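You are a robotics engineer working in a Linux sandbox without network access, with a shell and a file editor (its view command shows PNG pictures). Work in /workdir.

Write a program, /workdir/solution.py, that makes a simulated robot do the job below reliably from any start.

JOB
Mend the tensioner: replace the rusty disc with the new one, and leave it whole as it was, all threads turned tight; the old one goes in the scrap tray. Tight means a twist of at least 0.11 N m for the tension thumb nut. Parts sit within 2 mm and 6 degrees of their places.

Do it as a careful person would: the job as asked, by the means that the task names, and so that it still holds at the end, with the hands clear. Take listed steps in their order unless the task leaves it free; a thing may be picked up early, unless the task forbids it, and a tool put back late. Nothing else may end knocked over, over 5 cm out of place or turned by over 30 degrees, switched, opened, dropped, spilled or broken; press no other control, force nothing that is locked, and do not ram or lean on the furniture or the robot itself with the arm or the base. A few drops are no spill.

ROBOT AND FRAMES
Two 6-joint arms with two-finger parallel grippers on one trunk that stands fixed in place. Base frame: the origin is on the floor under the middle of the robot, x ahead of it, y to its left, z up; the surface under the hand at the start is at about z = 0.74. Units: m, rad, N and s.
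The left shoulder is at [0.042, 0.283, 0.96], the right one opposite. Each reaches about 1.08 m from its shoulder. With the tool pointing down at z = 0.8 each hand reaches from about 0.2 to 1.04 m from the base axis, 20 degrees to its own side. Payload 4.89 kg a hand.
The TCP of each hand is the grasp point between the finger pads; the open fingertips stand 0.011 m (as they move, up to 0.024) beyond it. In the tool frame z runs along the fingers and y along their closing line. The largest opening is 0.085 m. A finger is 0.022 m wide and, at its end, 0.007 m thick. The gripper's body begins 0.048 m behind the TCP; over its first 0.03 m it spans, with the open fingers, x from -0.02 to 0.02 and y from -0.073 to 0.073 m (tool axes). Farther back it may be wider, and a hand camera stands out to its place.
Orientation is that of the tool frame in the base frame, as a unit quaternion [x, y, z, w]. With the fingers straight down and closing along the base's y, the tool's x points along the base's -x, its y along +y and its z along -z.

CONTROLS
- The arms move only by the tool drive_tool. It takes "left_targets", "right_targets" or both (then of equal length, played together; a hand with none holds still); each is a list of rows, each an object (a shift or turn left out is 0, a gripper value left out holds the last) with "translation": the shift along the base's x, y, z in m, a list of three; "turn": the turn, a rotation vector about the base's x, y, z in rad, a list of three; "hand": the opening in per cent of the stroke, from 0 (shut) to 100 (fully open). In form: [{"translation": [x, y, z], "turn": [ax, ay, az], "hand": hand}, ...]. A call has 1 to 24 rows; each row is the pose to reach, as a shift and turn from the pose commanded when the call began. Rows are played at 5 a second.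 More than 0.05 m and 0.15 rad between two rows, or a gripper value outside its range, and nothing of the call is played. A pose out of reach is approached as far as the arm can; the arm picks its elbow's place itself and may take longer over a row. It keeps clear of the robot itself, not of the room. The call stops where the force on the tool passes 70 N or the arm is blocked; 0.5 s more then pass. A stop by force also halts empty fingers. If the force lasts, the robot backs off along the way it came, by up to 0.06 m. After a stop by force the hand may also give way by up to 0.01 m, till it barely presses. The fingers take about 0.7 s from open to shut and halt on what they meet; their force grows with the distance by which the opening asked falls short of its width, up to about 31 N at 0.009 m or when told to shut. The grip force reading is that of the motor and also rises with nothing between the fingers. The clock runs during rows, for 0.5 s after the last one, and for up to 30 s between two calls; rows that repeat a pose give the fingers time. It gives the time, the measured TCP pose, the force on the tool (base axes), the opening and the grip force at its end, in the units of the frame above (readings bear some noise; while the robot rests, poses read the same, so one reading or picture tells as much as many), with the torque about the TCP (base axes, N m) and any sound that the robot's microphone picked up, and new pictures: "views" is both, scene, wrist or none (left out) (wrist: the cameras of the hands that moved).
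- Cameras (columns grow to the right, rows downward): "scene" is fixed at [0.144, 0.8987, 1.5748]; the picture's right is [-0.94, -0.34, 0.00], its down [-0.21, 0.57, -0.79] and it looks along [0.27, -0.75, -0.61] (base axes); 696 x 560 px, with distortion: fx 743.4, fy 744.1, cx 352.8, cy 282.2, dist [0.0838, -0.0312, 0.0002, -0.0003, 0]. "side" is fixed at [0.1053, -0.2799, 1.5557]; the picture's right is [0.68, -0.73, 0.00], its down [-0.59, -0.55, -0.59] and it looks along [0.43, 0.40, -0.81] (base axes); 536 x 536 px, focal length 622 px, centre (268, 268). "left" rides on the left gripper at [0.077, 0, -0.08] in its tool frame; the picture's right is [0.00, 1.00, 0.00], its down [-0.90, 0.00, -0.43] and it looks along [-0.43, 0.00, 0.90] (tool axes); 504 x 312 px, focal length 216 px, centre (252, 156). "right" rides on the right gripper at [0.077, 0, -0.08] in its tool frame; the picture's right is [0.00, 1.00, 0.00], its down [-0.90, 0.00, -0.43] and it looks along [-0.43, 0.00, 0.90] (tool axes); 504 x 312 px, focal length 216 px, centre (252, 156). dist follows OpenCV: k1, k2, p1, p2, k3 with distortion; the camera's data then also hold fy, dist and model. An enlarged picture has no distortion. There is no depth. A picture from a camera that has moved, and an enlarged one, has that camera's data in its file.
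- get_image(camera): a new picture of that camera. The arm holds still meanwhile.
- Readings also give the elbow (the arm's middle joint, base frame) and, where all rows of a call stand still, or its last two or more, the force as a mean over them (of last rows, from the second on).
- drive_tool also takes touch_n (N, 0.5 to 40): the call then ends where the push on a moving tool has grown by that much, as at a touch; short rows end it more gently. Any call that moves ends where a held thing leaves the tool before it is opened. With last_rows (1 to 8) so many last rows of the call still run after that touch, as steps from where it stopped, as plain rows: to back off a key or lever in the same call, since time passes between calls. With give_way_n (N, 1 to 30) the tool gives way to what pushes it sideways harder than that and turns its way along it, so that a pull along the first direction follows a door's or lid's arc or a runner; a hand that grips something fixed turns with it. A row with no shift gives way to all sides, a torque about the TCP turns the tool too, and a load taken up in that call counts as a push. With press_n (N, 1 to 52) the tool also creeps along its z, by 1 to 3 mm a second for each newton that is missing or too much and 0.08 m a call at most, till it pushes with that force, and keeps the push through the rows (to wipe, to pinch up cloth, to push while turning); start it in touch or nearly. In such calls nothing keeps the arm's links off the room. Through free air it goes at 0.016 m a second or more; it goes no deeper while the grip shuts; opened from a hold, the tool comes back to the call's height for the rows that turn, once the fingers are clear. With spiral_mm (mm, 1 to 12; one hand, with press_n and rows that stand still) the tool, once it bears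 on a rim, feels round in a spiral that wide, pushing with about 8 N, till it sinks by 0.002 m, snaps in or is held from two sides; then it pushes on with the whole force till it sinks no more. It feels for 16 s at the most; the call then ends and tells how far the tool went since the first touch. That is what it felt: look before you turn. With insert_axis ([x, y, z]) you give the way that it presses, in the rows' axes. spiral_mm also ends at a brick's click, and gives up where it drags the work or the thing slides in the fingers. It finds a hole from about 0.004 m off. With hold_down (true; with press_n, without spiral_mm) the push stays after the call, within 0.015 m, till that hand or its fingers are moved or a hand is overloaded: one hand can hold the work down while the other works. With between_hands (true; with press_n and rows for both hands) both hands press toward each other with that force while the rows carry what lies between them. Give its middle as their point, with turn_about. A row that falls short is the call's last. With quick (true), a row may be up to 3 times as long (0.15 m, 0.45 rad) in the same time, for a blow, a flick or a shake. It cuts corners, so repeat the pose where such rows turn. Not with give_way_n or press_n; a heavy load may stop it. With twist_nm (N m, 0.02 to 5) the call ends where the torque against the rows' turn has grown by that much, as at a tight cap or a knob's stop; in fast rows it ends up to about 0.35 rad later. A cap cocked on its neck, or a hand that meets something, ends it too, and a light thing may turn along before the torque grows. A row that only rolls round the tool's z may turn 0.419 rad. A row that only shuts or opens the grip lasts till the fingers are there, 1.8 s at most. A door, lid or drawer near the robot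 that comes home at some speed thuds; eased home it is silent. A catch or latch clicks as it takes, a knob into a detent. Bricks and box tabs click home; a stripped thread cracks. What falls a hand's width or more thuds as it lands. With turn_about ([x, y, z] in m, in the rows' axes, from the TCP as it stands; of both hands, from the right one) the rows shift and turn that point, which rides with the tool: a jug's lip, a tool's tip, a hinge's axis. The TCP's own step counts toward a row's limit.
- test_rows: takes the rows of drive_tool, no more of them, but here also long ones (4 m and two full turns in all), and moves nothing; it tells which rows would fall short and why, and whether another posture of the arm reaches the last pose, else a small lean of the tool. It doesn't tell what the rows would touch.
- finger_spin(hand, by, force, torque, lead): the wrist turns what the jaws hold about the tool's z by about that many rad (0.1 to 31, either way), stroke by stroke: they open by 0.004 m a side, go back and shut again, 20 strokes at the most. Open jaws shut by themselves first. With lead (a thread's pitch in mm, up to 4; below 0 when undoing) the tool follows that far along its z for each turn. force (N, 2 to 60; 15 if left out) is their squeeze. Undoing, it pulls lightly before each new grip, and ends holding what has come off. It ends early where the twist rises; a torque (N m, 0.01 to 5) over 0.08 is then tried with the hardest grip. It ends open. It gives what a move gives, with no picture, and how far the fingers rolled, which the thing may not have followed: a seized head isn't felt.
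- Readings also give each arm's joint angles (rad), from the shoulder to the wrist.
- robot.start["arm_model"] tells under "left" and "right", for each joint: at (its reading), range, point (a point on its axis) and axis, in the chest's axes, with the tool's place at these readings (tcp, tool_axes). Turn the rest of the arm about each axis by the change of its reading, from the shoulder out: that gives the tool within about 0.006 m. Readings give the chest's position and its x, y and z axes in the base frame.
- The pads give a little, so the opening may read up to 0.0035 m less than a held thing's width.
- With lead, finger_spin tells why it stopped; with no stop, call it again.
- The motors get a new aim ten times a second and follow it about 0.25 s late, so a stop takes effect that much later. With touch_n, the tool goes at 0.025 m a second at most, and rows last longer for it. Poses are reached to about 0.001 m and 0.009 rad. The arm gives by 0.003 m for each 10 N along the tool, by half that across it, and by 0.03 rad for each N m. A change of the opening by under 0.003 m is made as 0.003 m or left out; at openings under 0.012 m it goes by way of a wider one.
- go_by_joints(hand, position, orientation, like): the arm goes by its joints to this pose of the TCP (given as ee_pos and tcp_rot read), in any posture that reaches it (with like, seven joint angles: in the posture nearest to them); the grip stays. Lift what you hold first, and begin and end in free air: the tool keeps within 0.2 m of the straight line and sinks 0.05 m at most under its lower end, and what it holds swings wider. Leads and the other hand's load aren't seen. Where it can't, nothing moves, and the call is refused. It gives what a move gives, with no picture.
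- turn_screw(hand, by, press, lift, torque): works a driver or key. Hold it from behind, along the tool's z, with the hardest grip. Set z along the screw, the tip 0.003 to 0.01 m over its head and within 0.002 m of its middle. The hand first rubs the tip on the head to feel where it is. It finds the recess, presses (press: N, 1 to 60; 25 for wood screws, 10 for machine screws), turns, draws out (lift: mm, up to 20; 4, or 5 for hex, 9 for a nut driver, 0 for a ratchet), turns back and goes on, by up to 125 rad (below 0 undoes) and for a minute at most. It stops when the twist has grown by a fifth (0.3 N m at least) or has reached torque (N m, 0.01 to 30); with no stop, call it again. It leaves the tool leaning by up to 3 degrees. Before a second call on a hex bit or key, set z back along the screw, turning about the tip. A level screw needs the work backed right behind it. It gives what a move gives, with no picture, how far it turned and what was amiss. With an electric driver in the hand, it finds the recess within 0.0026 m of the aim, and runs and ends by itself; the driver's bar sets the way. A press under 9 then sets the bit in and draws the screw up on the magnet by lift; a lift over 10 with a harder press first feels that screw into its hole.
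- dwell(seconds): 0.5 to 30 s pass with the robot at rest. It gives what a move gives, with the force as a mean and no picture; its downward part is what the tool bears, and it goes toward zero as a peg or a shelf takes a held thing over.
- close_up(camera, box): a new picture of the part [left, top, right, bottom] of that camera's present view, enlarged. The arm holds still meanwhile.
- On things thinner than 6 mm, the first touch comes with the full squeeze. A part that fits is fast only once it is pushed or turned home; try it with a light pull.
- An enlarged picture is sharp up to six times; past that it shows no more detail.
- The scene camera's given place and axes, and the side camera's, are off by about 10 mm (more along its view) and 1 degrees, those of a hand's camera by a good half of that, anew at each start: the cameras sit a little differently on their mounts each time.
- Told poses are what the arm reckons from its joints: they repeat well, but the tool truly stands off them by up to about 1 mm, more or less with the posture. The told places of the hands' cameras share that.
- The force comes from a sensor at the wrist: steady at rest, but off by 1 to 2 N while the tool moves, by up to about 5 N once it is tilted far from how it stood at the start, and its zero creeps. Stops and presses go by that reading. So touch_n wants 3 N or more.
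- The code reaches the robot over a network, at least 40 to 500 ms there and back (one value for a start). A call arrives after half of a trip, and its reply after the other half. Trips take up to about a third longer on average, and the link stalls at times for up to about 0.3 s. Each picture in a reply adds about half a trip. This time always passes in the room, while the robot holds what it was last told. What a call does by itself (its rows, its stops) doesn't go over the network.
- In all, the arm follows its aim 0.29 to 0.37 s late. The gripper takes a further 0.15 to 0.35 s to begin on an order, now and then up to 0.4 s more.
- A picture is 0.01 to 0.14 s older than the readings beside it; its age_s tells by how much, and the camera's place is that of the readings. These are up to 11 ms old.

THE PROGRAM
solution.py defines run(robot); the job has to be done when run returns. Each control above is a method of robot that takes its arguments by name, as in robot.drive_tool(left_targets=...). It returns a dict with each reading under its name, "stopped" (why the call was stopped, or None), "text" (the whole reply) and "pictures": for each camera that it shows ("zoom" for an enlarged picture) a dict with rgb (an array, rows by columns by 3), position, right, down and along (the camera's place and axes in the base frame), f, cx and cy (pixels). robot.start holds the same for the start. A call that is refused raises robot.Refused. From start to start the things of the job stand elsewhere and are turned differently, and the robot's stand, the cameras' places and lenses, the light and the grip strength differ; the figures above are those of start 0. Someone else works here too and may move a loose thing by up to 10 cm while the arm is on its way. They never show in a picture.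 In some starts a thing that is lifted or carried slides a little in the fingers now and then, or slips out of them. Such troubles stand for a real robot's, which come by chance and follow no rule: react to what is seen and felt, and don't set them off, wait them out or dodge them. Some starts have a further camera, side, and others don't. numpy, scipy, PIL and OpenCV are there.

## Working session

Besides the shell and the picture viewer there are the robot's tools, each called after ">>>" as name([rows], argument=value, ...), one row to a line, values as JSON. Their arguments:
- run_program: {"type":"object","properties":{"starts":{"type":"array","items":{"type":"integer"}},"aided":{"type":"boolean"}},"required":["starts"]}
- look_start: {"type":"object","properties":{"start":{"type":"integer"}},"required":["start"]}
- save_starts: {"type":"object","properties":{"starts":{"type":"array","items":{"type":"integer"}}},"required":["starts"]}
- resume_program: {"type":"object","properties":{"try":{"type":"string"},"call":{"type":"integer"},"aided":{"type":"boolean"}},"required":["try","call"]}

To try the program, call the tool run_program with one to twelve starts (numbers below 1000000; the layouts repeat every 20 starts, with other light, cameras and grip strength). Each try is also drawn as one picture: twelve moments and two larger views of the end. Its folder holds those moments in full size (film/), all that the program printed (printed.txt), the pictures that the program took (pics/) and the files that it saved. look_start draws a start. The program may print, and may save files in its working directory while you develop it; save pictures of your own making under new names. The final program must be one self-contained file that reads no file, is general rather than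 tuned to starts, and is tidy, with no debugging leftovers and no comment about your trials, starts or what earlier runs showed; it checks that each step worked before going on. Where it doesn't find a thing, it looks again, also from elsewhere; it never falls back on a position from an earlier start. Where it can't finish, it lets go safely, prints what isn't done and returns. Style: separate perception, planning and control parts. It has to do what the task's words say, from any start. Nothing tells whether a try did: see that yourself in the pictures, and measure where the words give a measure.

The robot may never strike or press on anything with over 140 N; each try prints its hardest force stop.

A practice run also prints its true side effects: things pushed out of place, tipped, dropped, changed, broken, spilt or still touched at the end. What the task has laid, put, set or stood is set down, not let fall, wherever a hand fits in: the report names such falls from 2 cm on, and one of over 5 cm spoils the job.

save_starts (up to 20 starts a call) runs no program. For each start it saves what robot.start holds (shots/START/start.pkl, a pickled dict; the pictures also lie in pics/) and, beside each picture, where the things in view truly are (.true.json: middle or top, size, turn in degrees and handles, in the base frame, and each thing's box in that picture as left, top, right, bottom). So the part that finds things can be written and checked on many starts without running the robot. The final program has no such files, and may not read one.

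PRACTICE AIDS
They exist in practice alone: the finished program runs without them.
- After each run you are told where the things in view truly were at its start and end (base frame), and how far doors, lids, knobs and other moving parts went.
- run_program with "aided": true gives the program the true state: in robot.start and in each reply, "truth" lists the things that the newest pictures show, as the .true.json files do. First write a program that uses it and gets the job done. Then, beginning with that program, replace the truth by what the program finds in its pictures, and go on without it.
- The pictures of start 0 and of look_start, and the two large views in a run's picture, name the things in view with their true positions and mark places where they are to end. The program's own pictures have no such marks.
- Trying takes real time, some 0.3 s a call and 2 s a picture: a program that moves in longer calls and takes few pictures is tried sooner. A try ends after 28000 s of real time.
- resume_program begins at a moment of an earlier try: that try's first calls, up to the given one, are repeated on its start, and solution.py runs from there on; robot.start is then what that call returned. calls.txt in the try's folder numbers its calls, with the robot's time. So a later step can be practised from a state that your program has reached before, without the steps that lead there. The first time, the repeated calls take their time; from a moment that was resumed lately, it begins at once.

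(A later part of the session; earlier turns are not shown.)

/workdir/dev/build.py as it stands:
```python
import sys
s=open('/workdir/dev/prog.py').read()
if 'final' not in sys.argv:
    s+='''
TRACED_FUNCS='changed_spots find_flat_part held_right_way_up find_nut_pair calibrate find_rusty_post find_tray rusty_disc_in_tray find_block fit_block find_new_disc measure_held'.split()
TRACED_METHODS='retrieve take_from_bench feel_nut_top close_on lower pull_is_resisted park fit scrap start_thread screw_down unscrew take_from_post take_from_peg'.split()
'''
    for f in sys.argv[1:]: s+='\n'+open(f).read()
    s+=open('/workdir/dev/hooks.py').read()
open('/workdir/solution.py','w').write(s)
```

>>> run_program(starts=[75,84,79,73,76,90,80,83])

```text
start 75: the program ran to its end; ended at 786 s after 315 calls; force stops 0; side effects: none; picture: runs/028_start75/film.png
truly, at the start (base frame, m): disc middle [0.741, 0.25, 0.764], turned -91.0 degrees; disc middle [0.665, 0.164, 0.783], turned -90.0 degrees; release washer middle [0.665, 0.164, 0.788], turned -90.0 degrees; tension spring middle [0.665, 0.164, 0.8], turned -90.0 degrees; disc middle [0.665, 0.096, 0.778], turned -90.0 degrees; disc middle [0.665, 0.096, 0.783], turned -90.0 degrees; release washer middle [0.665, 0.096, 0.788], turned -90.0 degrees; tension spring middle [0.665, 0.096, 0.8], turned -90.0 degrees; tension thumb nut middle [0.665, 0.164, 0.816], turned -90.0 degrees; tension thumb nut middle [0.665, 0.096, 0.816], turned -90.0 degrees; rusty disc middle [0.665, 0.164, 0.778], turned -90.0 degrees; scrap tray top [0.733, 0.02, 0.744], turned 76.0 degrees; eyelet anvil middle [0.61, -0.185, 0.76], turned -90.0 degrees; peg block middle [0.765, 0.295, 0.755], turned -91.0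 degrees; hook anvil middle [0.61, -0.225, 0.76], turned -90.0 degrees; eyelet anvil middle [0.61, -0.265, 0.76], turned -90.0 degrees
truly, at the end (base frame, m): disc middle [0.665, 0.164, 0.778], turned -145.0 degrees; disc middle [0.665, 0.164, 0.783], turned -106.0 degrees; release washer middle [0.665, 0.164, 0.788], turned -134.0 degrees; tension spring middle [0.665, 0.165, 0.8], turned 134.0 degrees; disc middle [0.665, 0.096, 0.778], turned -90.0 degrees; disc middle [0.665, 0.096, 0.783], turned -90.0 degrees; release washer middle [0.665, 0.096, 0.788], turned -90.0 degrees; tension spring middle [0.665, 0.096, 0.8], turned -90.0 degrees; tension thumb nut middle [0.665, 0.163, 0.816], turned 69.0 degrees; tension thumb nut middle [0.665, 0.096, 0.816], turned -90.0 degrees; rusty disc middle [0.732, 0.021, 0.746], turned -90.0 degrees; scrap tray top [0.733, 0.02, 0.744], turned 76.0 degrees; eyelet anvil middle [0.61, -0.185, 0.76], turned -90.0 degrees; hook punch middle [0.61, -0.655, 0.768], turned -90.0 degrees; scrap tray middle [0.733, 0.02, 0.751], turned 76.0 degrees; eyelet punch middle [0.61, -0.695, 0.768], turned -90.0 degrees
drop 10 thumb [0.735 0.324 0.87 ]; Stopped: the thumb nut does not get tight. Not done: turn the thumb nut tight.
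calls 315 sim 785.4 real 1462

start 84: the program ran to its end; ended at 528 s after 270 calls; force stops 0; side effects: none; picture: runs/028_start84/film.png
truly, at the start (base frame, m): disc middle [0.474, 0.185, 0.764], turned -73.0 degrees; disc middle [0.565, 0.064, 0.783], turned -90.0 degrees; release washer middle [0.565, 0.064, 0.788], turned -90.0 degrees; tension spring middle [0.565, 0.064, 0.8], turned -90.0 degrees; disc middle [0.565, -0.004, 0.778], turned -90.0 degrees; disc middle [0.565, -0.004, 0.783], turned -90.0 degrees; release washer middle [0.565, -0.004, 0.788], turned -90.0 degrees; tension spring middle [0.565, -0.004, 0.8], turned -90.0 degrees; tension thumb nut middle [0.565, 0.064, 0.816], turned -90.0 degrees; tension thumb nut middle [0.565, -0.004, 0.816], turned -90.0 degrees; rusty disc middle [0.565, 0.064, 0.778], turned -90.0 degrees; scrap tray top [0.448, -0.032, 0.744], turned -77.0 degrees; leaflet middle [0.758, 0.123, 0.873], turned -90.0 degrees; peg block middle [0.484, 0.235, 0.755], turned -73.0 degrees; eyelet anvil middle [0.51, -0.285, 0.76], turned -90.0 degrees; die spring middle [0.605, -0.315, 0.762], turned -90.0 degrees
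truly, at the end (base frame, m): disc middle [0.565, 0.064, 0.778], turned -45.0 degrees; disc middle [0.565, 0.064, 0.783], turned -90.0 degrees; release washer middle [0.565, 0.064, 0.788], turned -89.0 degrees; tension spring middle [0.564, 0.064, 0.8], turned -91.0 degrees; disc middle [0.565, -0.004, 0.778], turned -90.0 degrees; disc middle [0.565, -0.004, 0.783], turned -90.0 degrees; release washer middle [0.565, -0.004, 0.788], turned -90.0 degrees; tension spring middle [0.565, -0.004, 0.8], turned -90.0 degrees; tension thumb nut middle [0.565, 0.064, 0.816], turned -32.0 degrees; tension thumb nut middle [0.565, -0.004, 0.816], turned -90.0 degrees; rusty disc middle [0.448, -0.032, 0.746], turned -90.0 degrees; scrap tray top [0.448, -0.032, 0.744], turned -77.0 degrees; scrap tray middle [0.448, -0.032, 0.751], turned -77.0 degrees; eyelet anvil middle [0.51, -0.405, 0.76], turned -90.0 degrees; leaflet middle [0.758, 0.123, 0.873], turned -90.0 degrees; eyelet anvil middle [0.51, -0.365, 0.76], turned -90.0 degrees
drop 10 thumb [0.503 0.175 0.87 ]; The tensioner is mended and the rusty disc lies in the scrap tray.
calls 270 sim 527.6 real 769

start 79: the program ran to its end; ended at 491 s after 270 calls; force stops 0; side effects: none; picture: runs/028_start79/film.png
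truly, at the start (base frame, m): disc middle [0.459, 0.169, 0.764], turned -122.0 degrees; disc middle [0.565, 0.014, 0.783], turned -90.0 degrees; release washer middle [0.565, 0.014, 0.788], turned -90.0 degrees; tension spring middle [0.565, 0.014, 0.8], turned -90.0 degrees; disc middle [0.565, -0.054, 0.778], turned -90.0 degrees; disc middle [0.565, -0.054, 0.783], turned -90.0 degrees; release washer middle [0.565, -0.054, 0.788], turned -90.0 degrees; tension spring middle [0.565, -0.054, 0.8], turned -90.0 degrees; tension thumb nut middle [0.565, 0.014, 0.816], turned -90.0 degrees; tension thumb nut middle [0.565, -0.054, 0.816], turned -90.0 degrees; rusty disc middle [0.565, 0.014, 0.778], turned -90.0 degrees; scrap tray top [0.65, -0.015, 0.744], turned -86.0 degrees; eyelet anvil middle [0.51, -0.335, 0.76], turned -90.0 degrees; die spring middle [0.605, -0.365, 0.762], turned -90.0 degrees; leaflet middle [0.833, -0.088, 0.873], turned -86.0 degrees; hook anvil middle [0.51, -0.375, 0.76], turned -90.0 degrees
truly, at the end (base frame, m): disc middle [0.565, 0.013, 0.778], turned -135.0 degrees; disc middle [0.565, 0.014, 0.783], turned -36.0 degrees; release washer middle [0.565, 0.014, 0.788], turned -90.0 degrees; tension spring middle [0.564, 0.014, 0.8], turned -91.0 degrees; disc middle [0.565, -0.054, 0.778], turned -90.0 degrees; disc middle [0.565, -0.054, 0.783], turned -90.0 degrees; release washer middle [0.565, -0.054, 0.788], turned -90.0 degrees; tension spring middle [0.565, -0.054, 0.8], turned -90.0 degrees; tension thumb nut middle [0.565, 0.014, 0.816], turned 3.0 degrees; tension thumb nut middle [0.565, -0.054, 0.816], turned -90.0 degrees; rusty disc middle [0.65, -0.015, 0.746], turned -90.0 degrees; scrap tray top [0.65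, -0.015, 0.744], turned -86.0 degrees; eyelet anvil middle [0.51, -0.455, 0.76], turned -90.0 degrees; peg block middle [0.503, 0.194, 0.755], turned -122.0 degrees; eyelet anvil middle [0.51, -0.415, 0.76], turned -90.0 degrees; hook anvil middle [0.51, -0.375, 0.76], turned -90.0 degrees
drop 7 upper [0.521 0.102 0.87 ]; The tensioner is mended and the rusty disc lies in the scrap tray.
calls 270 sim 490.8 real 679

start 73: the program ran to its end; ended at 552 s after 276 calls; force stops 0; side effects: none; picture: runs/028_start73/film.png
truly, at the start (base frame, m): disc middle [0.677, 0.209, 0.764], turned -82.0 degrees; disc middle [0.615, 0.114, 0.783], turned -90.0 degrees; release washer middle [0.615, 0.114, 0.788], turned -90.0 degrees; tension spring middle [0.615, 0.114, 0.8], turned -90.0 degrees; disc middle [0.615, 0.046, 0.778], turned -90.0 degrees; disc middle [0.615, 0.046, 0.783], turned -90.0 degrees; release washer middle [0.615, 0.046, 0.788], turned -90.0 degrees; tension spring middle [0.615, 0.046, 0.8], turned -90.0 degrees; tension thumb nut middle [0.615, 0.114, 0.816], turned -90.0 degrees; tension thumb nut middle [0.615, 0.046, 0.816], turned -90.0 degrees; rusty disc middle [0.615, 0.114, 0.778], turned -90.0 degrees; scrap tray top [0.539, -0.092, 0.744], turned -103.0 degrees; eyelet anvil middle [0.56, -0.235, 0.76], turned -90.0 degrees; hook anvil middle [0.56, -0.275, 0.76], turned -90.0 degrees; peg block middle [0.694, 0.257, 0.755], turned -82.0 degrees; eyelet anvil middle [0.56, -0.315, 0.76], turned -90.0 degrees
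truly, at the end (base frame, m): disc middle [0.614, 0.114, 0.778], turned -40.0 degrees; disc middle [0.615, 0.114, 0.783], turned -89.0 degrees; release washer middle [0.615, 0.114, 0.788], turned -81.0 degrees; tension spring middle [0.614, 0.114, 0.8], turned -138.0 degrees; disc middle [0.615, 0.046, 0.778], turned -90.0 degrees; disc middle [0.615, 0.046, 0.783], turned -90.0 degrees; release washer middle [0.615, 0.046, 0.788], turned -90.0 degrees; tension spring middle [0.615, 0.046, 0.8], turned -90.0 degrees; tension thumb nut middle [0.615, 0.114, 0.816], turned 10.0 degrees; tension thumb nut middle [0.615, 0.046, 0.816], turned -90.0 degrees; rusty disc middle [0.539, -0.092, 0.746], turned -90.0 degrees; scrap tray top [0.539, -0.092, 0.744], turned -103.0 degrees; scrap tray middle [0.539, -0.092, 0.751], turned -103.0 degrees; eyelet anvil middle [0.56, -0.355, 0.76], turned -90.0 degrees; hook punch middle [0.56, -0.705, 0.768], turned -90.0 degrees; eyelet anvil middle [0.56, -0.315, 0.76], turned -90.0 degrees
drop 2 sprin [0.65  0.16  0.876]; The tensioner is mended and the rusty disc lies in the scrap tray.
calls 276 sim 552.1 real 791

start 76: the program ran to its end; ended at 313 s after 173 calls; force stops 0; side effects: none; picture: runs/028_start76/film.png
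truly, at the start (base frame, m): disc middle [0.441, 0.194, 0.764], turned -52.0 degrees; disc middle [0.565, 0.114, 0.783], turned -90.0 degrees; release washer middle [0.565, 0.114, 0.788], turned -90.0 degrees; tension spring middle [0.565, 0.114, 0.8], turned -90.0 degrees; disc middle [0.565, 0.046, 0.778], turned -90.0 degrees; disc middle [0.565, 0.046, 0.783], turned -90.0 degrees; release washer middle [0.565, 0.046, 0.788], turned -90.0 degrees; tension spring middle [0.565, 0.046, 0.8], turned -90.0 degrees; tension thumb nut middle [0.565, 0.114, 0.816], turned -90.0 degrees; tension thumb nut middle [0.565, 0.046, 0.816], turned -90.0 degrees; rusty disc middle [0.565, 0.114, 0.778], turned -90.0 degrees; scrap tray top [0.509, -0.082, 0.744], turned -104.0 degrees; die spring middle [0.605, -0.265, 0.762], turned -90.0 degrees; eyelet anvil middle [0.51, -0.235, 0.76], turned -90.0 degrees; hook anvil middle [0.51, -0.275, 0.76], turned -90.0 degrees; die spring middle [0.605, -0.33, 0.762], turned -90.0 degrees
truly, at the end (base frame, m): disc middle [0.441, 0.193, 0.764], turned -52.0 degrees; disc middle [0.479, 0.223, 0.764], turned -96.0 degrees; release washer middle [0.413, 0.229, 0.765], turned -96.0 degrees; tension spring middle [0.45, 0.258, 0.771], turned -96.0 degrees; disc middle [0.565, 0.046, 0.778], turned -90.0 degrees; disc middle [0.565, 0.046, 0.783], turned -90.0 degrees; release washer middle [0.565, 0.046, 0.788], turned -90.0 degrees; tension spring middle [0.565, 0.046, 0.8], turned -90.0 degrees; tension thumb nut middle [0.384, 0.263, 0.769], turned -114.0 degrees; tension thumb nut middle [0.565, 0.046, 0.816], turned -90.0 degrees; rusty disc middle [0.556, 0.08, 0.754], turned 3.0 degrees; scrap tray top [0.509, -0.082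, 0.744], turned -104.0 degrees; scrap tray middle [0.509, -0.082, 0.751], turned -104.0 degrees; eyelet anvil middle [0.51, -0.355, 0.76], turned -90.0 degrees; peg block middle [0.432, 0.244, 0.755], turned -52.0 degrees; hook punch middle [0.51, -0.705, 0.768], turned -90.0 degrees
drop 5 rusty [0.56  0.076 0.874]; Stopped: the fallen rusty disc could not be picked up. Not done: lay the rusty disc in the scrap tray; fit the new disc; fit the upper disc; fit the washer; fit the spring; start the thumb nut on its thread; turn the thumb nut tight.
calls 173 sim 313.0 real 419

start 90: the program ran to its end; ended at 285 s after 173 calls; force stops 0; side effects: none; picture: runs/028_start90/film.png
truly, at the start (base frame, m): disc middle [0.634, 0.199, 0.764], turned -56.0 degrees; disc middle [0.565, 0.064, 0.783], turned -90.0 degrees; release washer middle [0.565, 0.064, 0.788], turned -90.0 degrees; tension spring middle [0.565, 0.064, 0.8], turned -90.0 degrees; disc middle [0.565, -0.004, 0.778], turned -90.0 degrees; disc middle [0.565, -0.004, 0.783], turned -90.0 degrees; release washer middle [0.565, -0.004, 0.788], turned -90.0 degrees; tension spring middle [0.565, -0.004, 0.8], turned -90.0 degrees; tension thumb nut middle [0.565, 0.064, 0.816], turned -90.0 degrees; tension thumb nut middle [0.565, -0.004, 0.816], turned -90.0 degrees; rusty disc middle [0.565, 0.064, 0.778], turned -90.0 degrees; scrap tray top [0.42, -0.026, 0.744], turned 36.0 degrees; die spring middle [0.605, -0.315, 0.762], turned -90.0 degrees; leaflet middle [0.793, -0.108, 0.873], turned -91.0 degrees; die spring middle [0.605, -0.38, 0.762], turned -90.0 degrees; eyelet anvil middle [0.51, -0.285, 0.76], turned -90.0 degrees
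truly, at the end (base frame, m): 
drop 6 new d [0.617 0.166 0.87 ]; Stopped: the fallen new disc lies the wrong way up. Not done: fit the new disc; fit the upper disc; fit the washer; fit the spring; start the thumb nut on its thread; turn the thumb nut tight.
calls 173 sim 285.3 real 385

start 80: the program ran to its end; ended at 499 s after 270 calls; force stops 0; side effects: none; picture: runs/028_start80/film.png
truly, at the start (base frame, m): disc middle [0.458, 0.129, 0.764], turned -110.0 degrees; disc middle [0.565, 0.014, 0.783], turned -90.0 degrees; release washer middle [0.565, 0.014, 0.788], turned -90.0 degrees; tension spring middle [0.565, 0.014, 0.8], turned -90.0 degrees; disc middle [0.565, -0.054, 0.778], turned -90.0 degrees; disc middle [0.565, -0.054, 0.783], turned -90.0 degrees; release washer middle [0.565, -0.054, 0.788], turned -90.0 degrees; tension spring middle [0.565, -0.054, 0.8], turned -90.0 degrees; tension thumb nut middle [0.565, 0.014, 0.816], turned -90.0 degrees; tension thumb nut middle [0.565, -0.054, 0.816], turned -90.0 degrees; rusty disc middle [0.565, 0.014, 0.778], turned -90.0 degrees; scrap tray top [0.442, -0.093, 0.744], turned 179.0 degrees; die spring middle [0.605, -0.365, 0.762], turned -90.0 degrees; die spring middle [0.605, -0.43, 0.762], turned -90.0 degrees; eyelet anvil middle [0.51, -0.335, 0.76], turned -90.0 degrees; hook anvil middle [0.51, -0.375, 0.76], turned -90.0 degrees
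truly, at the end (base frame, m): disc middle [0.565, 0.014, 0.778], turned -145.0 degrees; disc middle [0.565, 0.014, 0.783], turned -22.0 degrees; release washer middle [0.564, 0.014, 0.788], turned -90.0 degrees; tension spring middle [0.565, 0.014, 0.8], turned -91.0 degrees; disc middle [0.565, -0.054, 0.778], turned -90.0 degrees; disc middle [0.565, -0.054, 0.783], turned -90.0 degrees; release washer middle [0.565, -0.054, 0.788], turned -90.0 degrees; tension spring middle [0.565, -0.054, 0.8], turned -90.0 degrees; tension thumb nut middle [0.565, 0.014, 0.816], turned 3.0 degrees; tension thumb nut middle [0.565, -0.054, 0.816], turned -90.0 degrees; rusty disc middle [0.442, -0.092, 0.746], turned -90.0 degrees; scrap tray top [0.442, -0.093, 0.744], turned 179.0 degrees; peg block middle [0.496, 0.164, 0.755], turned -110.0 degrees; eyelet anvil middle [0.51, -0.455, 0.76], turned -90.0 degrees; scrap tray middle [0.442, -0.093, 0.751], turned 179.0 degrees; eyelet anvil middle [0.51, -0.415, 0.76], turned -90.0 degrees
drop 4 upper [0.557 0.043 0.874]; The tensioner is mended and the rusty disc lies in the scrap tray.
calls 270 sim 498.7 real 728

start 83: the program ran to its end; ended at 514 s after 271 calls; force stops 0; side effects: none; picture: runs/028_start83/film.png
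truly, at the start (base frame, m): disc middle [0.513, 0.164, 0.764], turned -90.0 degrees; disc middle [0.565, 0.014, 0.783], turned -90.0 degrees; release washer middle [0.565, 0.014, 0.788], turned -90.0 degrees; tension spring middle [0.565, 0.014, 0.8], turned -90.0 degrees; disc middle [0.565, -0.054, 0.778], turned -90.0 degrees; disc middle [0.565, -0.054, 0.783], turned -90.0 degrees; release washer middle [0.565, -0.054, 0.788], turned -90.0 degrees; tension spring middle [0.565, -0.054, 0.8], turned -90.0 degrees; tension thumb nut middle [0.565, 0.014, 0.816], turned -90.0 degrees; tension thumb nut middle [0.565, -0.054, 0.816], turned -90.0 degrees; rusty disc middle [0.565, 0.014, 0.778], turned -90.0 degrees; scrap tray top [0.536, -0.223, 0.744], turned -75.0 degrees; eyelet anvil middle [0.51, -0.335, 0.76], turned -90.0 degrees; hook anvil middle [0.51, -0.375, 0.76], turned -90.0 degrees; die spring middle [0.605, -0.365, 0.762], turned -90.0 degrees; eyelet anvil middle [0.51, -0.415, 0.76], turned -90.0 degrees
truly, at the end (base frame, m): disc middle [0.565, 0.014, 0.778], turned -45.0 degrees; disc middle [0.564, 0.014, 0.783], turned -90.0 degrees; release washer middle [0.565, 0.014, 0.788], turned -88.0 degrees; tension spring middle [0.565, 0.014, 0.8], turned -117.0 degrees; disc middle [0.565, -0.054, 0.778], turned -90.0 degrees; disc middle [0.565, -0.054, 0.783], turned -90.0 degrees; release washer middle [0.565, -0.054, 0.788], turned -90.0 degrees; tension spring middle [0.565, -0.054, 0.8], turned -90.0 degrees; tension thumb nut middle [0.565, 0.014, 0.816], turned 1.0 degrees; tension thumb nut middle [0.565, -0.054, 0.816], turned -90.0 degrees; rusty disc middle [0.537, -0.224, 0.746], turned -91.0 degrees; scrap tray top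 [0.536, -0.223, 0.744], turned -75.0 degrees; eyelet anvil middle [0.51, -0.455, 0.76], turned -90.0 degrees; eyelet anvil middle [0.51, -0.415, 0.76], turned -90.0 degrees; peg block middle [0.537, 0.21, 0.755], turned -90.0 degrees; hook anvil middle [0.51, -0.375, 0.76], turned -90.0 degrees
drop 8 washe [0.513 0.209 0.87 ]; The tensioner is mended and the rusty disc lies in the scrap tray.
calls 271 sim 513.9 real 708
```

```bash
cd /workdir && awk '/! drop/{f=1} f' runs/028_start75/log.txt | cut -c1-230 | grep -v 'close_ \|w0.035' | head -64; echo ....; awk '/! drop/{f=1} f' runs/028_start90/log.txt | cut -c1-170 | grep -v 'close_ ' | tail -22
```

```text
! drop thumb nut [0.735 0.324 0.87 ]
  #212 drive_ t356.5 [0.7347, 0.3241, 0.8701] j0.632 w0.0312 F[0.2, -0.1, 0.0] T0.02   ['heard: thud']
  #213 drive_ t357.9 [0.7347, 0.3241, 0.8702] j0.632 w0.0 F[0.5, -0.4, 0.0] T0.02   
* start_thread raised Dropped('a part slipped from the fingers')
  #214 drive_ t359.5 [0.7347, 0.3241, 0.8701] j0.632 w0.0348 F[0.6, 0.0, 0.0] T0.02   
  #215 drive_ t360.7 [0.7346, 0.3242, 0.8702] j0.003 w0.0348 F[0.0, 0.6, -0.1] T0.03   
  #216 drive_ t363.3 [0.6147, 0.1637, 1.1004] j0.216 w0.0851 F[0.4, 0.5, -0.2] T0.0   
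* changed_spots -> [[748.9, 336.8, 750.8] [800.8, 299.2, 750.8] [750.0, 300.4, 750.8] [674.2, 292.9, 750.8] [796.9, 254.0, 750.8] [673.1, 172.5, 750.8]]
  #218 drive_ t366.1 [0.7039, 0.293, 0.8897] j-0.007 w0.0851 F[0.2, 0.0, 0.0] T0.01   
* find_flat_part thumb nut -> [673.2, 297.9, 745.0]
  #220 drive_ t368.3 [0.6735, 0.2974, 0.8699] j-0.021 w0.0348 F[-0.2, 0.2, -0.3] T0.03   
  #221 drive_ t372.9 [0.6735, 0.297, 0.8148] j-0.021 w0.0348 F[-0.3, 0.6, 0.2] T0.02 {'touch_n': 4}  
  #222 drive_ t377.7 [0.673, 0.2976, 0.7627] j-0.021 w0.0348 F[0.0, 0.1, 0.5] T0.03 {'touch_n': 4} stopped in row 19 (left hand): touch 
  #223 drive_ t378.9 [0.6731, 0.2976, 0.7638] j-0.023 w0.0348 F[-0.1, -0.1, 0.2] T0.03   
  #224 drive_ t380.5 [0.6731, 0.2976, 0.7638] j-0.023 w0.0253 F[0.2, 0.2, 0.1] T0.04   
  #225 drive_ t382.8 [0.6734, 0.2978, 0.8698] j-0.023 w0.0 F[0.3, 0.6, -0.4] T-0.02  stopped in row 7 (left hand): the held thing left the tool ['heard: thud']
* take_from_bench raised Dropped('a part slipped from the fingers')
* retrieve raised Dropped('a part slipped from the fingers')
  #226 drive_ t384.2 [0.6734, 0.2978, 0.8697] j-0.023 w0.0348 F[0.3, 0.5, -0.6] T-0.01   
  #227 drive_ t385.2 [0.6734, 0.2977, 0.8697] j0.002 w0.0348 F[-0.1, 0.5, -0.2] T0.01   
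  #228 drive_ t387.6 [0.6152, 0.1638, 1.1003] j0.208 w0.0851 F[0.5, -0.1, -0.1] T0.0   
* changed_spots -> [[749.0, 336.0, 750.8] [801.2, 299.3, 750.8] [750.0, 300.4, 750.8] [641.2, 279.4, 750.8] [796.7, 255.3, 750.8] [672.7, 171.4, 750.8] [671.2, 133.9, 750.8]]
  #230 drive_ t390.4 [0.6707, 0.2797, 0.8899] j0.007 w0.0851 F[-0.9, 0.3, -0.1] T0.04   
* find_flat_part thumb nut -> [640.2, 285.4, 740.0]
  #236 drive_ t404.6 [0.6399, 0.2852, 0.7638] j0.005 w0.0249 F[0.0, 0.6, 0.3] T0.01   
  #237 drive_ t406.8 [0.6399, 0.2851, 0.8698] j0.005 w0.0249 F[0.0, 0.5, -0.3] T0.0   
* measure_held thumb nut -> [([-0.8, 0.1, 24.1] r[-0.0, -179.8, -0.0]) 0.7925]
* measure_held thumb nut -> [([-0.8, 0.1, 24.1] r[-0.0, -179.8, -0.0]) 0.7925]
* held_right_way_up thumb nut -> True
* take_from_bench thumb nut -> None
* retrieve thumb nut -> None
  #239 drive_ t409.2 [0.6652, 0.1635, 0.87] j0.194 w0.0249 F[-0.1, 0.6, -0.9] T0.0   
* measure_held thumb nut -> [([-0.8, 0.1, 24.1] r[-0.0, -179.7, -0.0]) 0.7846]
  #241 drive_ t411.8 [0.6654, 0.1637, 0.8699] j2.848 w0.0249 F[0.0, 0.8, 0.2] T-0.02   
* measure_held thumb nut -> [([-0.8, 0.1, 24.1] r[-0.0, -179.9, -0.0]) 0.8261]
  #243 drive_ t413.4 [0.6662, 0.1637, 0.8437] j2.855 w0.0249 F[0.0, 0.8, 0.5] T0.02   
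  #244 drive_ t415.0 [0.6665, 0.1639, 0.8385] j2.855 w0.0249 F[-0.2, 0.6, 0.6] T0.03 {'touch_n': 4} stopped in row 3 (left hand): touch 
* lower -> 0.8143
  #245 drive_ t420.1 [0.6646, 0.1637, 0.8328] j0.003 w0.0249 F[-0.6, 0.4, 5.2] T0.03 {'press_n': 5, 'twist_nm': 0.08, 'touch_n': 18, 'turn_about': [-0.0008181006247033329, 0.00028581504907476685, -0.022905374324609595]}  
  #246 drive_ t425.1 [0.6658, 0.1645, 0.8329] j-2.855 w0.0249 F[-0.7, 0.2, 4.7] T0.03 {'press_n': 5, 'twist_nm': 0.08, 'touch_n': 18, 'turn_about': [0.0006050299726991781, 0.000182456662132513, -0.017199999999999993]}  
  #247 drive_ t427.1 [0.6658, 0.1647, 0.8358] j-2.852 w0.0249 F[-0.6, 0.8, 0.0] T0.0 {'touch_n': 5}  
* pull_is_resisted -> False
  #248 drive_ t428.5 [0.6655, 0.1645, 0.8689] j-2.852 w0.0249 F[0.1, 0.6, -0.6] T-0.01   
  #249 drive_ t430.7 [0.6653, 0.1644, 0.8686] j0.0 w0.0249 F[-0.2, 0.5, -0.8] T0.02   
  #250 drive_ t432.1 [0.6645, 0.1639, 0.8689] j0.201 w0.0249 F[0.1, 0.2, -0.6] T0.01   
* measure_held thumb nut -> [([-0.8, 0.1, 24.1] r[-0.0, -179.7, -0.0]) 0.7957]
  #252 drive_ t434.8 [0.6645, 0.1639, 0.8685] j2.843 w0.0249 F[0.0, 0.4, -0.1] T0.01   
* measure_held thumb nut -> [([-0.8, 0.1, 24.1] r[-0.0, -179.9, -0.0]) 0.8319]
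  #254 drive_ t436.4 [0.6662, 0.1633, 0.8427] j2.85 w0.0249 F[-0.3, 0.3, 0.4] T0.02   
  #255 drive_ t437.9 [0.6662, 0.1632, 0.8385] j2.85 w0.0249 F[-0.2, 0.6, 0.3] T0.0 {'touch_n': 4} stopped in row 3 (left hand): touch 
* lower -> 0.8143
  #256 drive_ t444.2 [0.6647, 0.1639, 0.8328] j-0.005 w0.0249 F[-1.1, 0.6, 5.2] T0.0 {'press_n': 5, 'twist_nm': 0.08, 'touch_n': 18, 'turn_about': [-0.0008210454285015878, 0.0003140096002550996, -0.022906292104928783]}  
  #257 drive_ t452.0 [0.665, 0.1636, 0.8327] j-2.854 w0.0249 F[-0.1, 0.5, 5.5] T0.02 {'press_n': 5, 'twist_nm': 0.08, 'touch_n': 18, 'turn_about': [0.0005050299726991891, -1.754333786746498e-05, -0.017199999999999993]}  
  #258 drive_ t454.0 [0.665, 0.164, 0.836] j-2.85 w0.0249 F[0.1, 0.7, -0.4] T-0.02 {'touch_n': 5}  
* pull_is_resisted -> False
  #259 drive_ t455.4 [0.665, 0.1635, 0.8693] j-2.85 w0.0249 F[-0.2, 1.0, -0.6] T0.0   
  #260 drive_ t457.7 [0.6652, 0.1637, 0.869] j-0.005 w0.0249 F[0.5, 0.4, -0.1] T0.01   
  #261 drive_ t459.1 [0.6653, 0.1634, 0.8689] j0.195 w0.0249 F[0.1, 0.8, -0.1] T0.01   
* measure_held thumb nut -> [([-0.8, 0.1, 24.1] r[-0.0, -179.5, -0.0]) 0.8139]
  #263 drive_ t461.7 [0.6655, 0.1645, 0.8691] j2.845 w0.0249 F[-0.1, 0.4, -0.2] T0.0   
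* measure_held thumb nut -> [([-0.8, 0.1, 24.1] r[-0.0, -179.9, -0.0]) 0.8409]
  #265 drive_ t463.4 [0.6671, 0.1637, 0.8431] j2.854 w0.0249 F[0.4, 0.2, -0.1] T0.02   
  #266 drive_ t464.9 [0.6672, 0.1637, 0.8395] j2.854 w0.0249 F[-0.1, 0.1, -0.1] T0.03 {'touch_n': 4} stopped in row 3 (left hand): touch 
* lower -> 0.8153
....
  #156 drive_ t250.8 [0.6173, 0.166, 0.8704] j0.066 w0.0388 F[0.0, 0.0, 0.2] T-0.03   
  #157 drive_ t251.8 [0.6173, 0.166, 0.8704] j-0.002 w0.0388 F[0.0, 0.2, -0.2] T-0.01   
  #158 drive_ t254.3 [0.5151, 0.0633, 1.1002] j0.431 w0.0851 F[-0.1, -0.2, 0.0] T-0.02   
* changed_spots -> [[637.4, 196.5, 750.8] [608.3, 101.3, 750.8]]
  #160 drive_ t256.8 [0.6384, 0.1011, 0.8897] j0.298 w0.0851 F[-0.4, -0.7, 0.3] T0.0   
* find_flat_part new disc -> [612.3, 104.3, 740.0]
  #162 drive_ t258.8 [0.6121, 0.1045, 0.8702] j0.307 w0.0391 F[0.1, -0.7, -0.2] T-0.01   
  #163 drive_ t263.3 [0.6128, 0.1046, 0.8148] j0.307 w0.0391 F[0.1, 0.0, -0.1] T-0.01 {'touch_n': 4}  
  #164 drive_ t268.0 [0.6121, 0.1048, 0.7625] j0.307 w0.0391 F[-0.4, -0.5, 1.0] T-0.02 {'touch_n': 4} stopped in row 19 (left hand): touch 
  #165 drive_ t269.1 [0.6122, 0.1045, 0.7636] j0.307 w0.0391 F[-0.4, -0.6, 0.4] T-0.02   
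  #166 drive_ t270.5 [0.6122, 0.1046, 0.7637] j0.307 w0.0283 F[-0.2, -0.5, 1.0] T-0.02   
  #167 drive_ t272.6 [0.6124, 0.1045, 0.8699] j0.307 w0.0283 F[-0.6, -0.5, -0.2] T-0.02   
* measure_held new disc -> [([0.2, -0.0, 22.8] r[0.0, 174.5, 0.0]) 0.5614]
* measure_held upper disc -> [([0.0, -0.0, 23.8] r[0.0, 179.8, 0.0]) 0.8517]
* held_right_way_up new disc -> False
* take_from_bench raised Unfinished('the fallen new disc lies the wrong way up')
* retrieve raised Unfinished('the fallen new disc lies the wrong way up')
  #169 drive_ t278.4 [0.6128, 0.1042, 0.7639] j0.307 w0.0283 F[-0.1, -0.3, 0.9] T-0.01 {'touch_n': 4} stopped in row 22 (left hand): touch 
  #170 drive_ t279.7 [0.6128, 0.1042, 0.7639] j0.307 w0.0376 F[-0.3, 0.0, 0.3] T0.0   
  #171 drive_ t282.2 [0.6124, 0.1044, 0.9201] j0.307 w0.0376 F[-0.1, -0.3, 0.1] T-0.03   
  #172 drive_ t283.2 [0.6124, 0.1044, 0.92] j-0.002 w0.0376 F[-0.1, 0.2, -0.2] T-0.03   
  #173 drive_ t285.3 [0.4804, 0.0498, 1.1] j0.476 w0.0851 F[-0.1, -0.3, 0.1] T-0.01   
```

View /workdir/runs/028_start90/film.png

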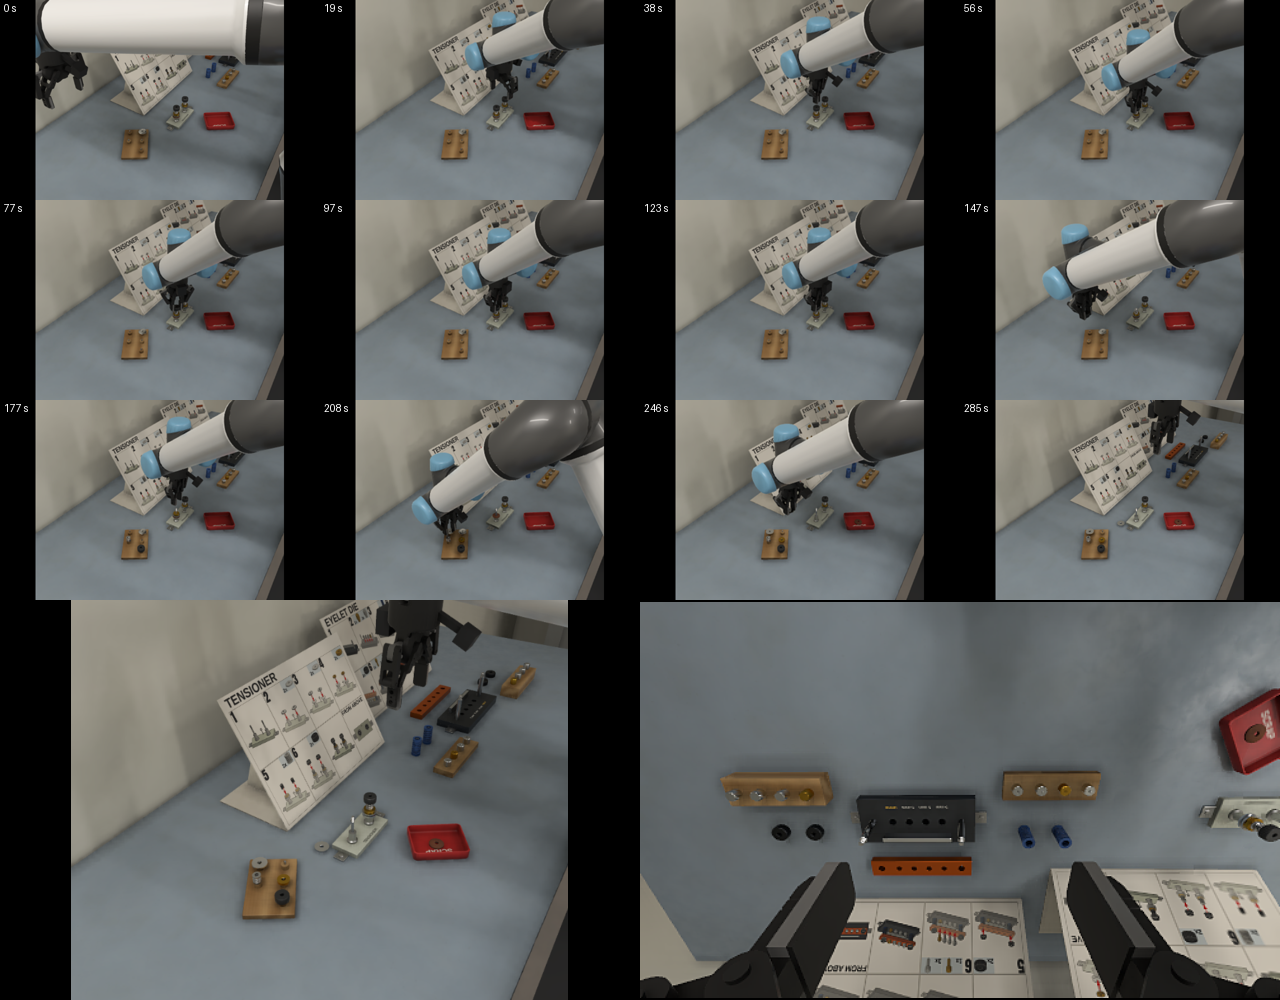

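```bash
cd /workdir && awk '/#266 /{f=1} f' runs/028_start75/log.txt | cut -c1-150 | grep -v 'close_ \|w0.03[45]\|measure_held' | head -48; tail -9 runs/028_start75/log.txt | cut -c1-260; python3 dev/ana.py runs/027_start75 runs/024_start75 | awk 'NR%3==2'
```

```text
  #266 drive_ t464.9 [0.6672, 0.1637, 0.8395] j2.854 w0.0249 F[-0.1, 0.1, -0.1] T0.03 {'touch_n': 4} stopped in row 3 (left hand): touch 
* lower -> 0.8153
  #267 drive_ t469.9 [0.6654, 0.1642, 0.8327] j0.002 w0.0249 F[-4.3, -0.6, 5.1] T0.04 {'press_n': 5, 'twist_nm': 0.08, 'touch_n': 18, 'turn_about': [-
  #268 drive_ t474.9 [0.6664, 0.1641, 0.8328] j-2.852 w0.0249 F[-3.7, -0.6, 3.0] T0.04 {'press_n': 5, 'twist_nm': 0.08, 'touch_n': 18, 'turn_about': [
  #269 drive_ t476.9 [0.6664, 0.1641, 0.835] j-2.854 w0.0249 F[-2.2, -0.5, -1.3] T0.02 {'touch_n': 5}  
* pull_is_resisted -> False
  #270 drive_ t478.3 [0.6675, 0.1639, 0.8695] j-2.85 w0.0249 F[-0.4, 0.5, -0.3] T-0.01   
  #271 drive_ t480.6 [0.6673, 0.1642, 0.8691] j0.0 w0.0249 F[0.3, 0.3, 0.2] T0.04   
  #272 drive_ t482.0 [0.6657, 0.1636, 0.8698] j0.199 w0.0249 F[0.5, -0.3, -0.4] T0.02   
  #274 drive_ t484.7 [0.6659, 0.1638, 0.8694] j2.843 w0.0249 F[0.1, 0.8, -0.6] T-0.01   
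  #276 drive_ t486.4 [0.6655, 0.1636, 0.84] j2.845 w0.0249 F[-0.3, 0.4, 0.4] T0.03   
  #277 drive_ t487.8 [0.6657, 0.1637, 0.8329] j2.845 w0.0249 F[-0.5, 0.1, 0.2] T0.04 {'touch_n': 4}  
* lower -> 0.8122
  #278 drive_ t492.8 [0.6638, 0.1638, 0.8291] j-0.002 w0.0249 F[1.9, 1.6, 4.5] T0.05 {'press_n': 5, 'twist_nm': 0.08, 'touch_n': 18, 'turn_about': [-0
  #279 drive_ t498.0 [0.6649, 0.1641, 0.8292] j-2.854 w0.0249 F[3.9, -1.4, 4.6] T0.03 {'press_n': 5, 'twist_nm': 0.08, 'touch_n': 18, 'turn_about': [0
  #280 drive_ t499.6 [0.665, 0.164, 0.8293] j-2.852 w0.0249 F[1.5, 0.0, 0.4] T0.01 {'touch_n': 5} stopped in row 5 (left hand): touch 
  #281 drive_ t500.8 [0.665, 0.164, 0.8293] j-2.85 w0.0249 F[1.2, -0.1, -0.3] T0.03   
* pull_is_resisted -> True
* start_thread thumb nut -> None
  #289 drive_ t513.1 [0.6648, 0.1641, 0.8346] j2.85 w0.0253 F[-0.2, 0.2, 0.2] T0.02   
  #290 drive_ t516.7 [0.6649, 0.164, 0.8344] j-2.857 w0.0249 F[-0.1, 0.2, 2.6] T0.03 {'twist_nm': 0.1}  
  #293 drive_ t523.2 [0.665, 0.164, 0.8338] j2.85 w0.0253 F[0.4, 0.3, -0.2] T0.01   
  #294 drive_ t526.8 [0.6651, 0.1639, 0.8336] j-2.85 w0.0253 F[0.2, -0.2, 3.0] T0.03 {'twist_nm': 0.1}  
  #297 drive_ t533.2 [0.665, 0.1641, 0.833] j2.85 w0.0253 F[0.0, 0.7, 0.2] T0.02   
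  #298 drive_ t536.8 [0.665, 0.1638, 0.8328] j-2.85 w0.0249 F[0.0, 0.1, 2.6] T0.03 {'twist_nm': 0.1}  
  #301 drive_ t543.3 [0.665, 0.164, 0.8325] j2.85 w0.0253 F[0.0, 0.1, 0.2] T0.02   
  #302 drive_ t546.9 [0.6653, 0.1639, 0.8322] j-2.85 w0.0249 F[0.3, 0.4, 3.0] T0.01 {'twist_nm': 0.1}  
  #305 drive_ t551.9 [0.6649, 0.1637, 0.8312] j0.005 w0.026 F[0.5, 0.5, 0.0] T0.01   
  #306 finger t605.9 [0.6646, 0.1643, 0.8317] j-1.435 w0.0387 F[0.5, -0.1, 0.1] T0.01 {'by': 14, 'lead': 1.0, 'force': 20, 'torque': 0.18}  ['fingers 
  #307 finger t667.8 [0.6653, 0.1641, 0.8329] j0.288 w0.0387 F[0.4, 0.9, 0.0] T0.04 {'by': 14, 'lead': 1.0, 'force': 20, 'torque': 0.18}  ['fingers ro
  #308 finger t721.1 [0.6654, 0.1644, 0.8346] j-1.148 w0.0387 F[0.1, 0.6, -0.1] T0.0 {'by': 14, 'lead': 1.0, 'force': 20, 'torque': 0.18}  ['fingers r
  #309 finger t774.9 [0.6657, 0.1631, 0.8353] j-2.58 w0.0387 F[-0.4, 0.4, 0.5] T0.03 {'by': 14, 'lead': 1.0, 'force': 20, 'torque': 0.18}  ['fingers r
* screw_down raised Unfinished('the thumb nut does not get tight')
  #315 drive_ t785.4 [0.4798, 0.0502, 1.0999] j0.48 w0.0851 F[0.2, 0.5, 0.3] T0.02   
  #308 finger t721.1 [0.6654, 0.1644, 0.8346] j-1.148 w0.0387 F[0.1, 0.6, -0.1] T0.0 {'by': 14, 'lead': 1.0, 'force': 20, 'torque': 0.18}  ['fingers rolled: 13.998', 'strokes: 6']
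  #309 finger t774.9 [0.6657, 0.1631, 0.8353] j-2.58 w0.0387 F[-0.4, 0.4, 0.5] T0.03 {'by': 14, 'lead': 1.0, 'force': 20, 'torque': 0.18}  ['fingers rolled: 13.998', 'strokes: 6']
  #310 drive_ t776.6 [0.6658, 0.1631, 0.8353] j-2.58 w0.0348 F[-0.2, 0.2, 0.5] T0.02   
  #311 drive_ t778.0 [0.6654, 0.1631, 0.8699] j-2.581 w0.0348 F[0.3, 0.3, -0.2] T0.03   
  #312 drive_ t780.2 [0.6656, 0.1632, 0.8698] j-0.002 w0.0348 F[0.2, 0.2, -0.2] T0.0   
* screw_down raised Unfinished('the thumb nut does not get tight')
  #313 drive_ t781.8 [0.666, 0.1634, 0.9195] j-0.005 w0.0348 F[0.4, 0.3, -0.3] T0.01   
  #314 drive_ t782.8 [0.666, 0.1634, 0.9195] j0.003 w0.0348 F[-0.1, 0.3, -0.2] T0.01   
  #315 drive_ t785.4 [0.4798, 0.0502, 1.0999] j0.48 w0.0851 F[0.2, 0.5, 0.3] T0.02   
     th:-1.0,21.4 sp:-0.7,25.4 wa:-0.6,24.6 up:-0.1,22.9 ne:-0.3,20.9 up:-1.0,21.0 wa:+0.2,21.4 sp:-0.8,25.2 th:+0.0,20.9 th:+0.0,20.9
     th:-0.8,21.5 sp:-1.3,24.8 wa:-1.5,25.0 up:-0.4,22.9 ne:-0.2,20.9 up:-0.9,21.3 wa:-0.4,21.5 sp:+0.1,24.9 th:+0.3,20.6 th:+0.3,20.5
```

```bash
cd /workdir && python3 dev/build.py final && cmp solution.py dev/prog.py && cp solution.py dev/prog_v4.py && python3 -c "import solution" && diff dev/prog_v3.py solution.py | grep '^>' | cut -c1-125 | tail -48; grep -nE '^import|^from' solution.py; grep -niE 'truth|pickle|debug|todo|imwrite|imread' solution.py; ls runs | sed 's/.*start//' | sort -nu | tr '\n' ' '
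```

```text
> 
>     params, quality = fit_edges([view], model, np.zeros(4), [0.002, 0.002, 0.0007, 0.03])
>     old, new = (TopDown(view, BLOCK_TOP, 0.0015, centre) for view in (before, after))
> LOOKOUTS = [
>     vec(0.48, 0.05, 1.10),
>     vec(0.60, 0.05, 1.10),
>     vec(0.52, 0.25, 1.08),
>     vec(0.50, -0.12, 1.08),
>     vec(0.40, 0.10, 1.10),
> ]
> def within_work(point, post, stands):
>     """Whether a point lies at one of the stands, or clear of what is behind and right of the post."""
>     ahead, left, _ = point - post
>     return any(distance(point, stand) < 0.09 for stand in stands) or (ahead < 0.08 and left > -0.27)
> 
> 
> def roomy_yaws(part, place, pins):
>     """Tool yaws for gripping a loose part, first those that keep the fingers away from the pins."""
> 
>     def room(yaw):
>         finger = turn(z=yaw) @ vec(y=part.diameter / 2 + JAW_PLAY)
>         return min(0.035, *(distance(place + side * finger, pin) for side in (-1, 1) for pin in pins))
> 
>     return sorted((0, 0.8, -0.8, 1.5, 0.4, -0.4, 1.2, -1.2), key=room, reverse=True)[:4]
>         rot = Rotation.from_quat(self.reading("tcp_rot")).as_matrix()
>         return Pose(np.array(self.reading("ee_pos")) - vec(z=self.level), rot)
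>         lost = "left the tool" in (self.reply["stopped"] or "")
>         if self.held_width and (lost or self.width < self.held_width - 0.004):
>         shift, spin = axis * rise, axis * angle
>         rows = [{"translation": (shift * share).tolist(), "turn": (spin * share).tolist()} for share in shares]
>         self.aim = Pose(self.aim.pos + shift, turn(*spin) @ self.aim.rot) if exact else self.pose
>         yield "lay the rusty disc in the scrap tray", self.discard_rusty_disc
>         for _ in range(6):
>             return self.take_from_bench(part, place, roomy_yaws(part, place, pins))
>         spots = [spot for spot in spots if within_work(spot, self.post, (self.block.pos, self.tray))]
>         spots = [spot for spot in spots if not any(shows_on_pin(view, spot, pin) for pin in pins)]
>     def take_from_bench(self, part, place, yaws):
>         for yaw in yaws:
>             lowest_tip = BOSS_TOP + 0.001 if part is SPRING else BLOCK_TOP + 0.003
>             rest = max(BOSS_TOP - 0.002, lowest_tip + FINGERTIP - grip.pos[2])
> 
>     def discard_rusty_disc(self):
>         """Carry the rusty disc to the tray; if it slips in there and cannot be taken up again, it stays."""
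>         try:
>             self.carry(RUSTY_DISC, self.take_from_post, self.scrap)
>         except Unfinished:
>             if self.arm.held_width or not rusty_disc_in_tray(self.locate_tray(), self.tray):
>                 raise
11:import itertools
12:from dataclasses import dataclass
13:from functools import partial
15:import cv2
16:import numpy as np
17:from scipy.optimize import least_squares
18:from scipy.spatial.transform import Rotation
0 1 2 3 4 5 6 7 8 9 10 12 13 15 17 20 21 26 27 29 31 32 33 34 35 36 37 38 39 41 42 43 44 45 47 48 49 50 60 61 62 63 64 65 66 67 68 69 70 71 72 73 74 75 76 77 78 79 80 81 82 83 84 85 86 87 88 89 90 91 95 115 135 1006 2015 30013 400019 
```

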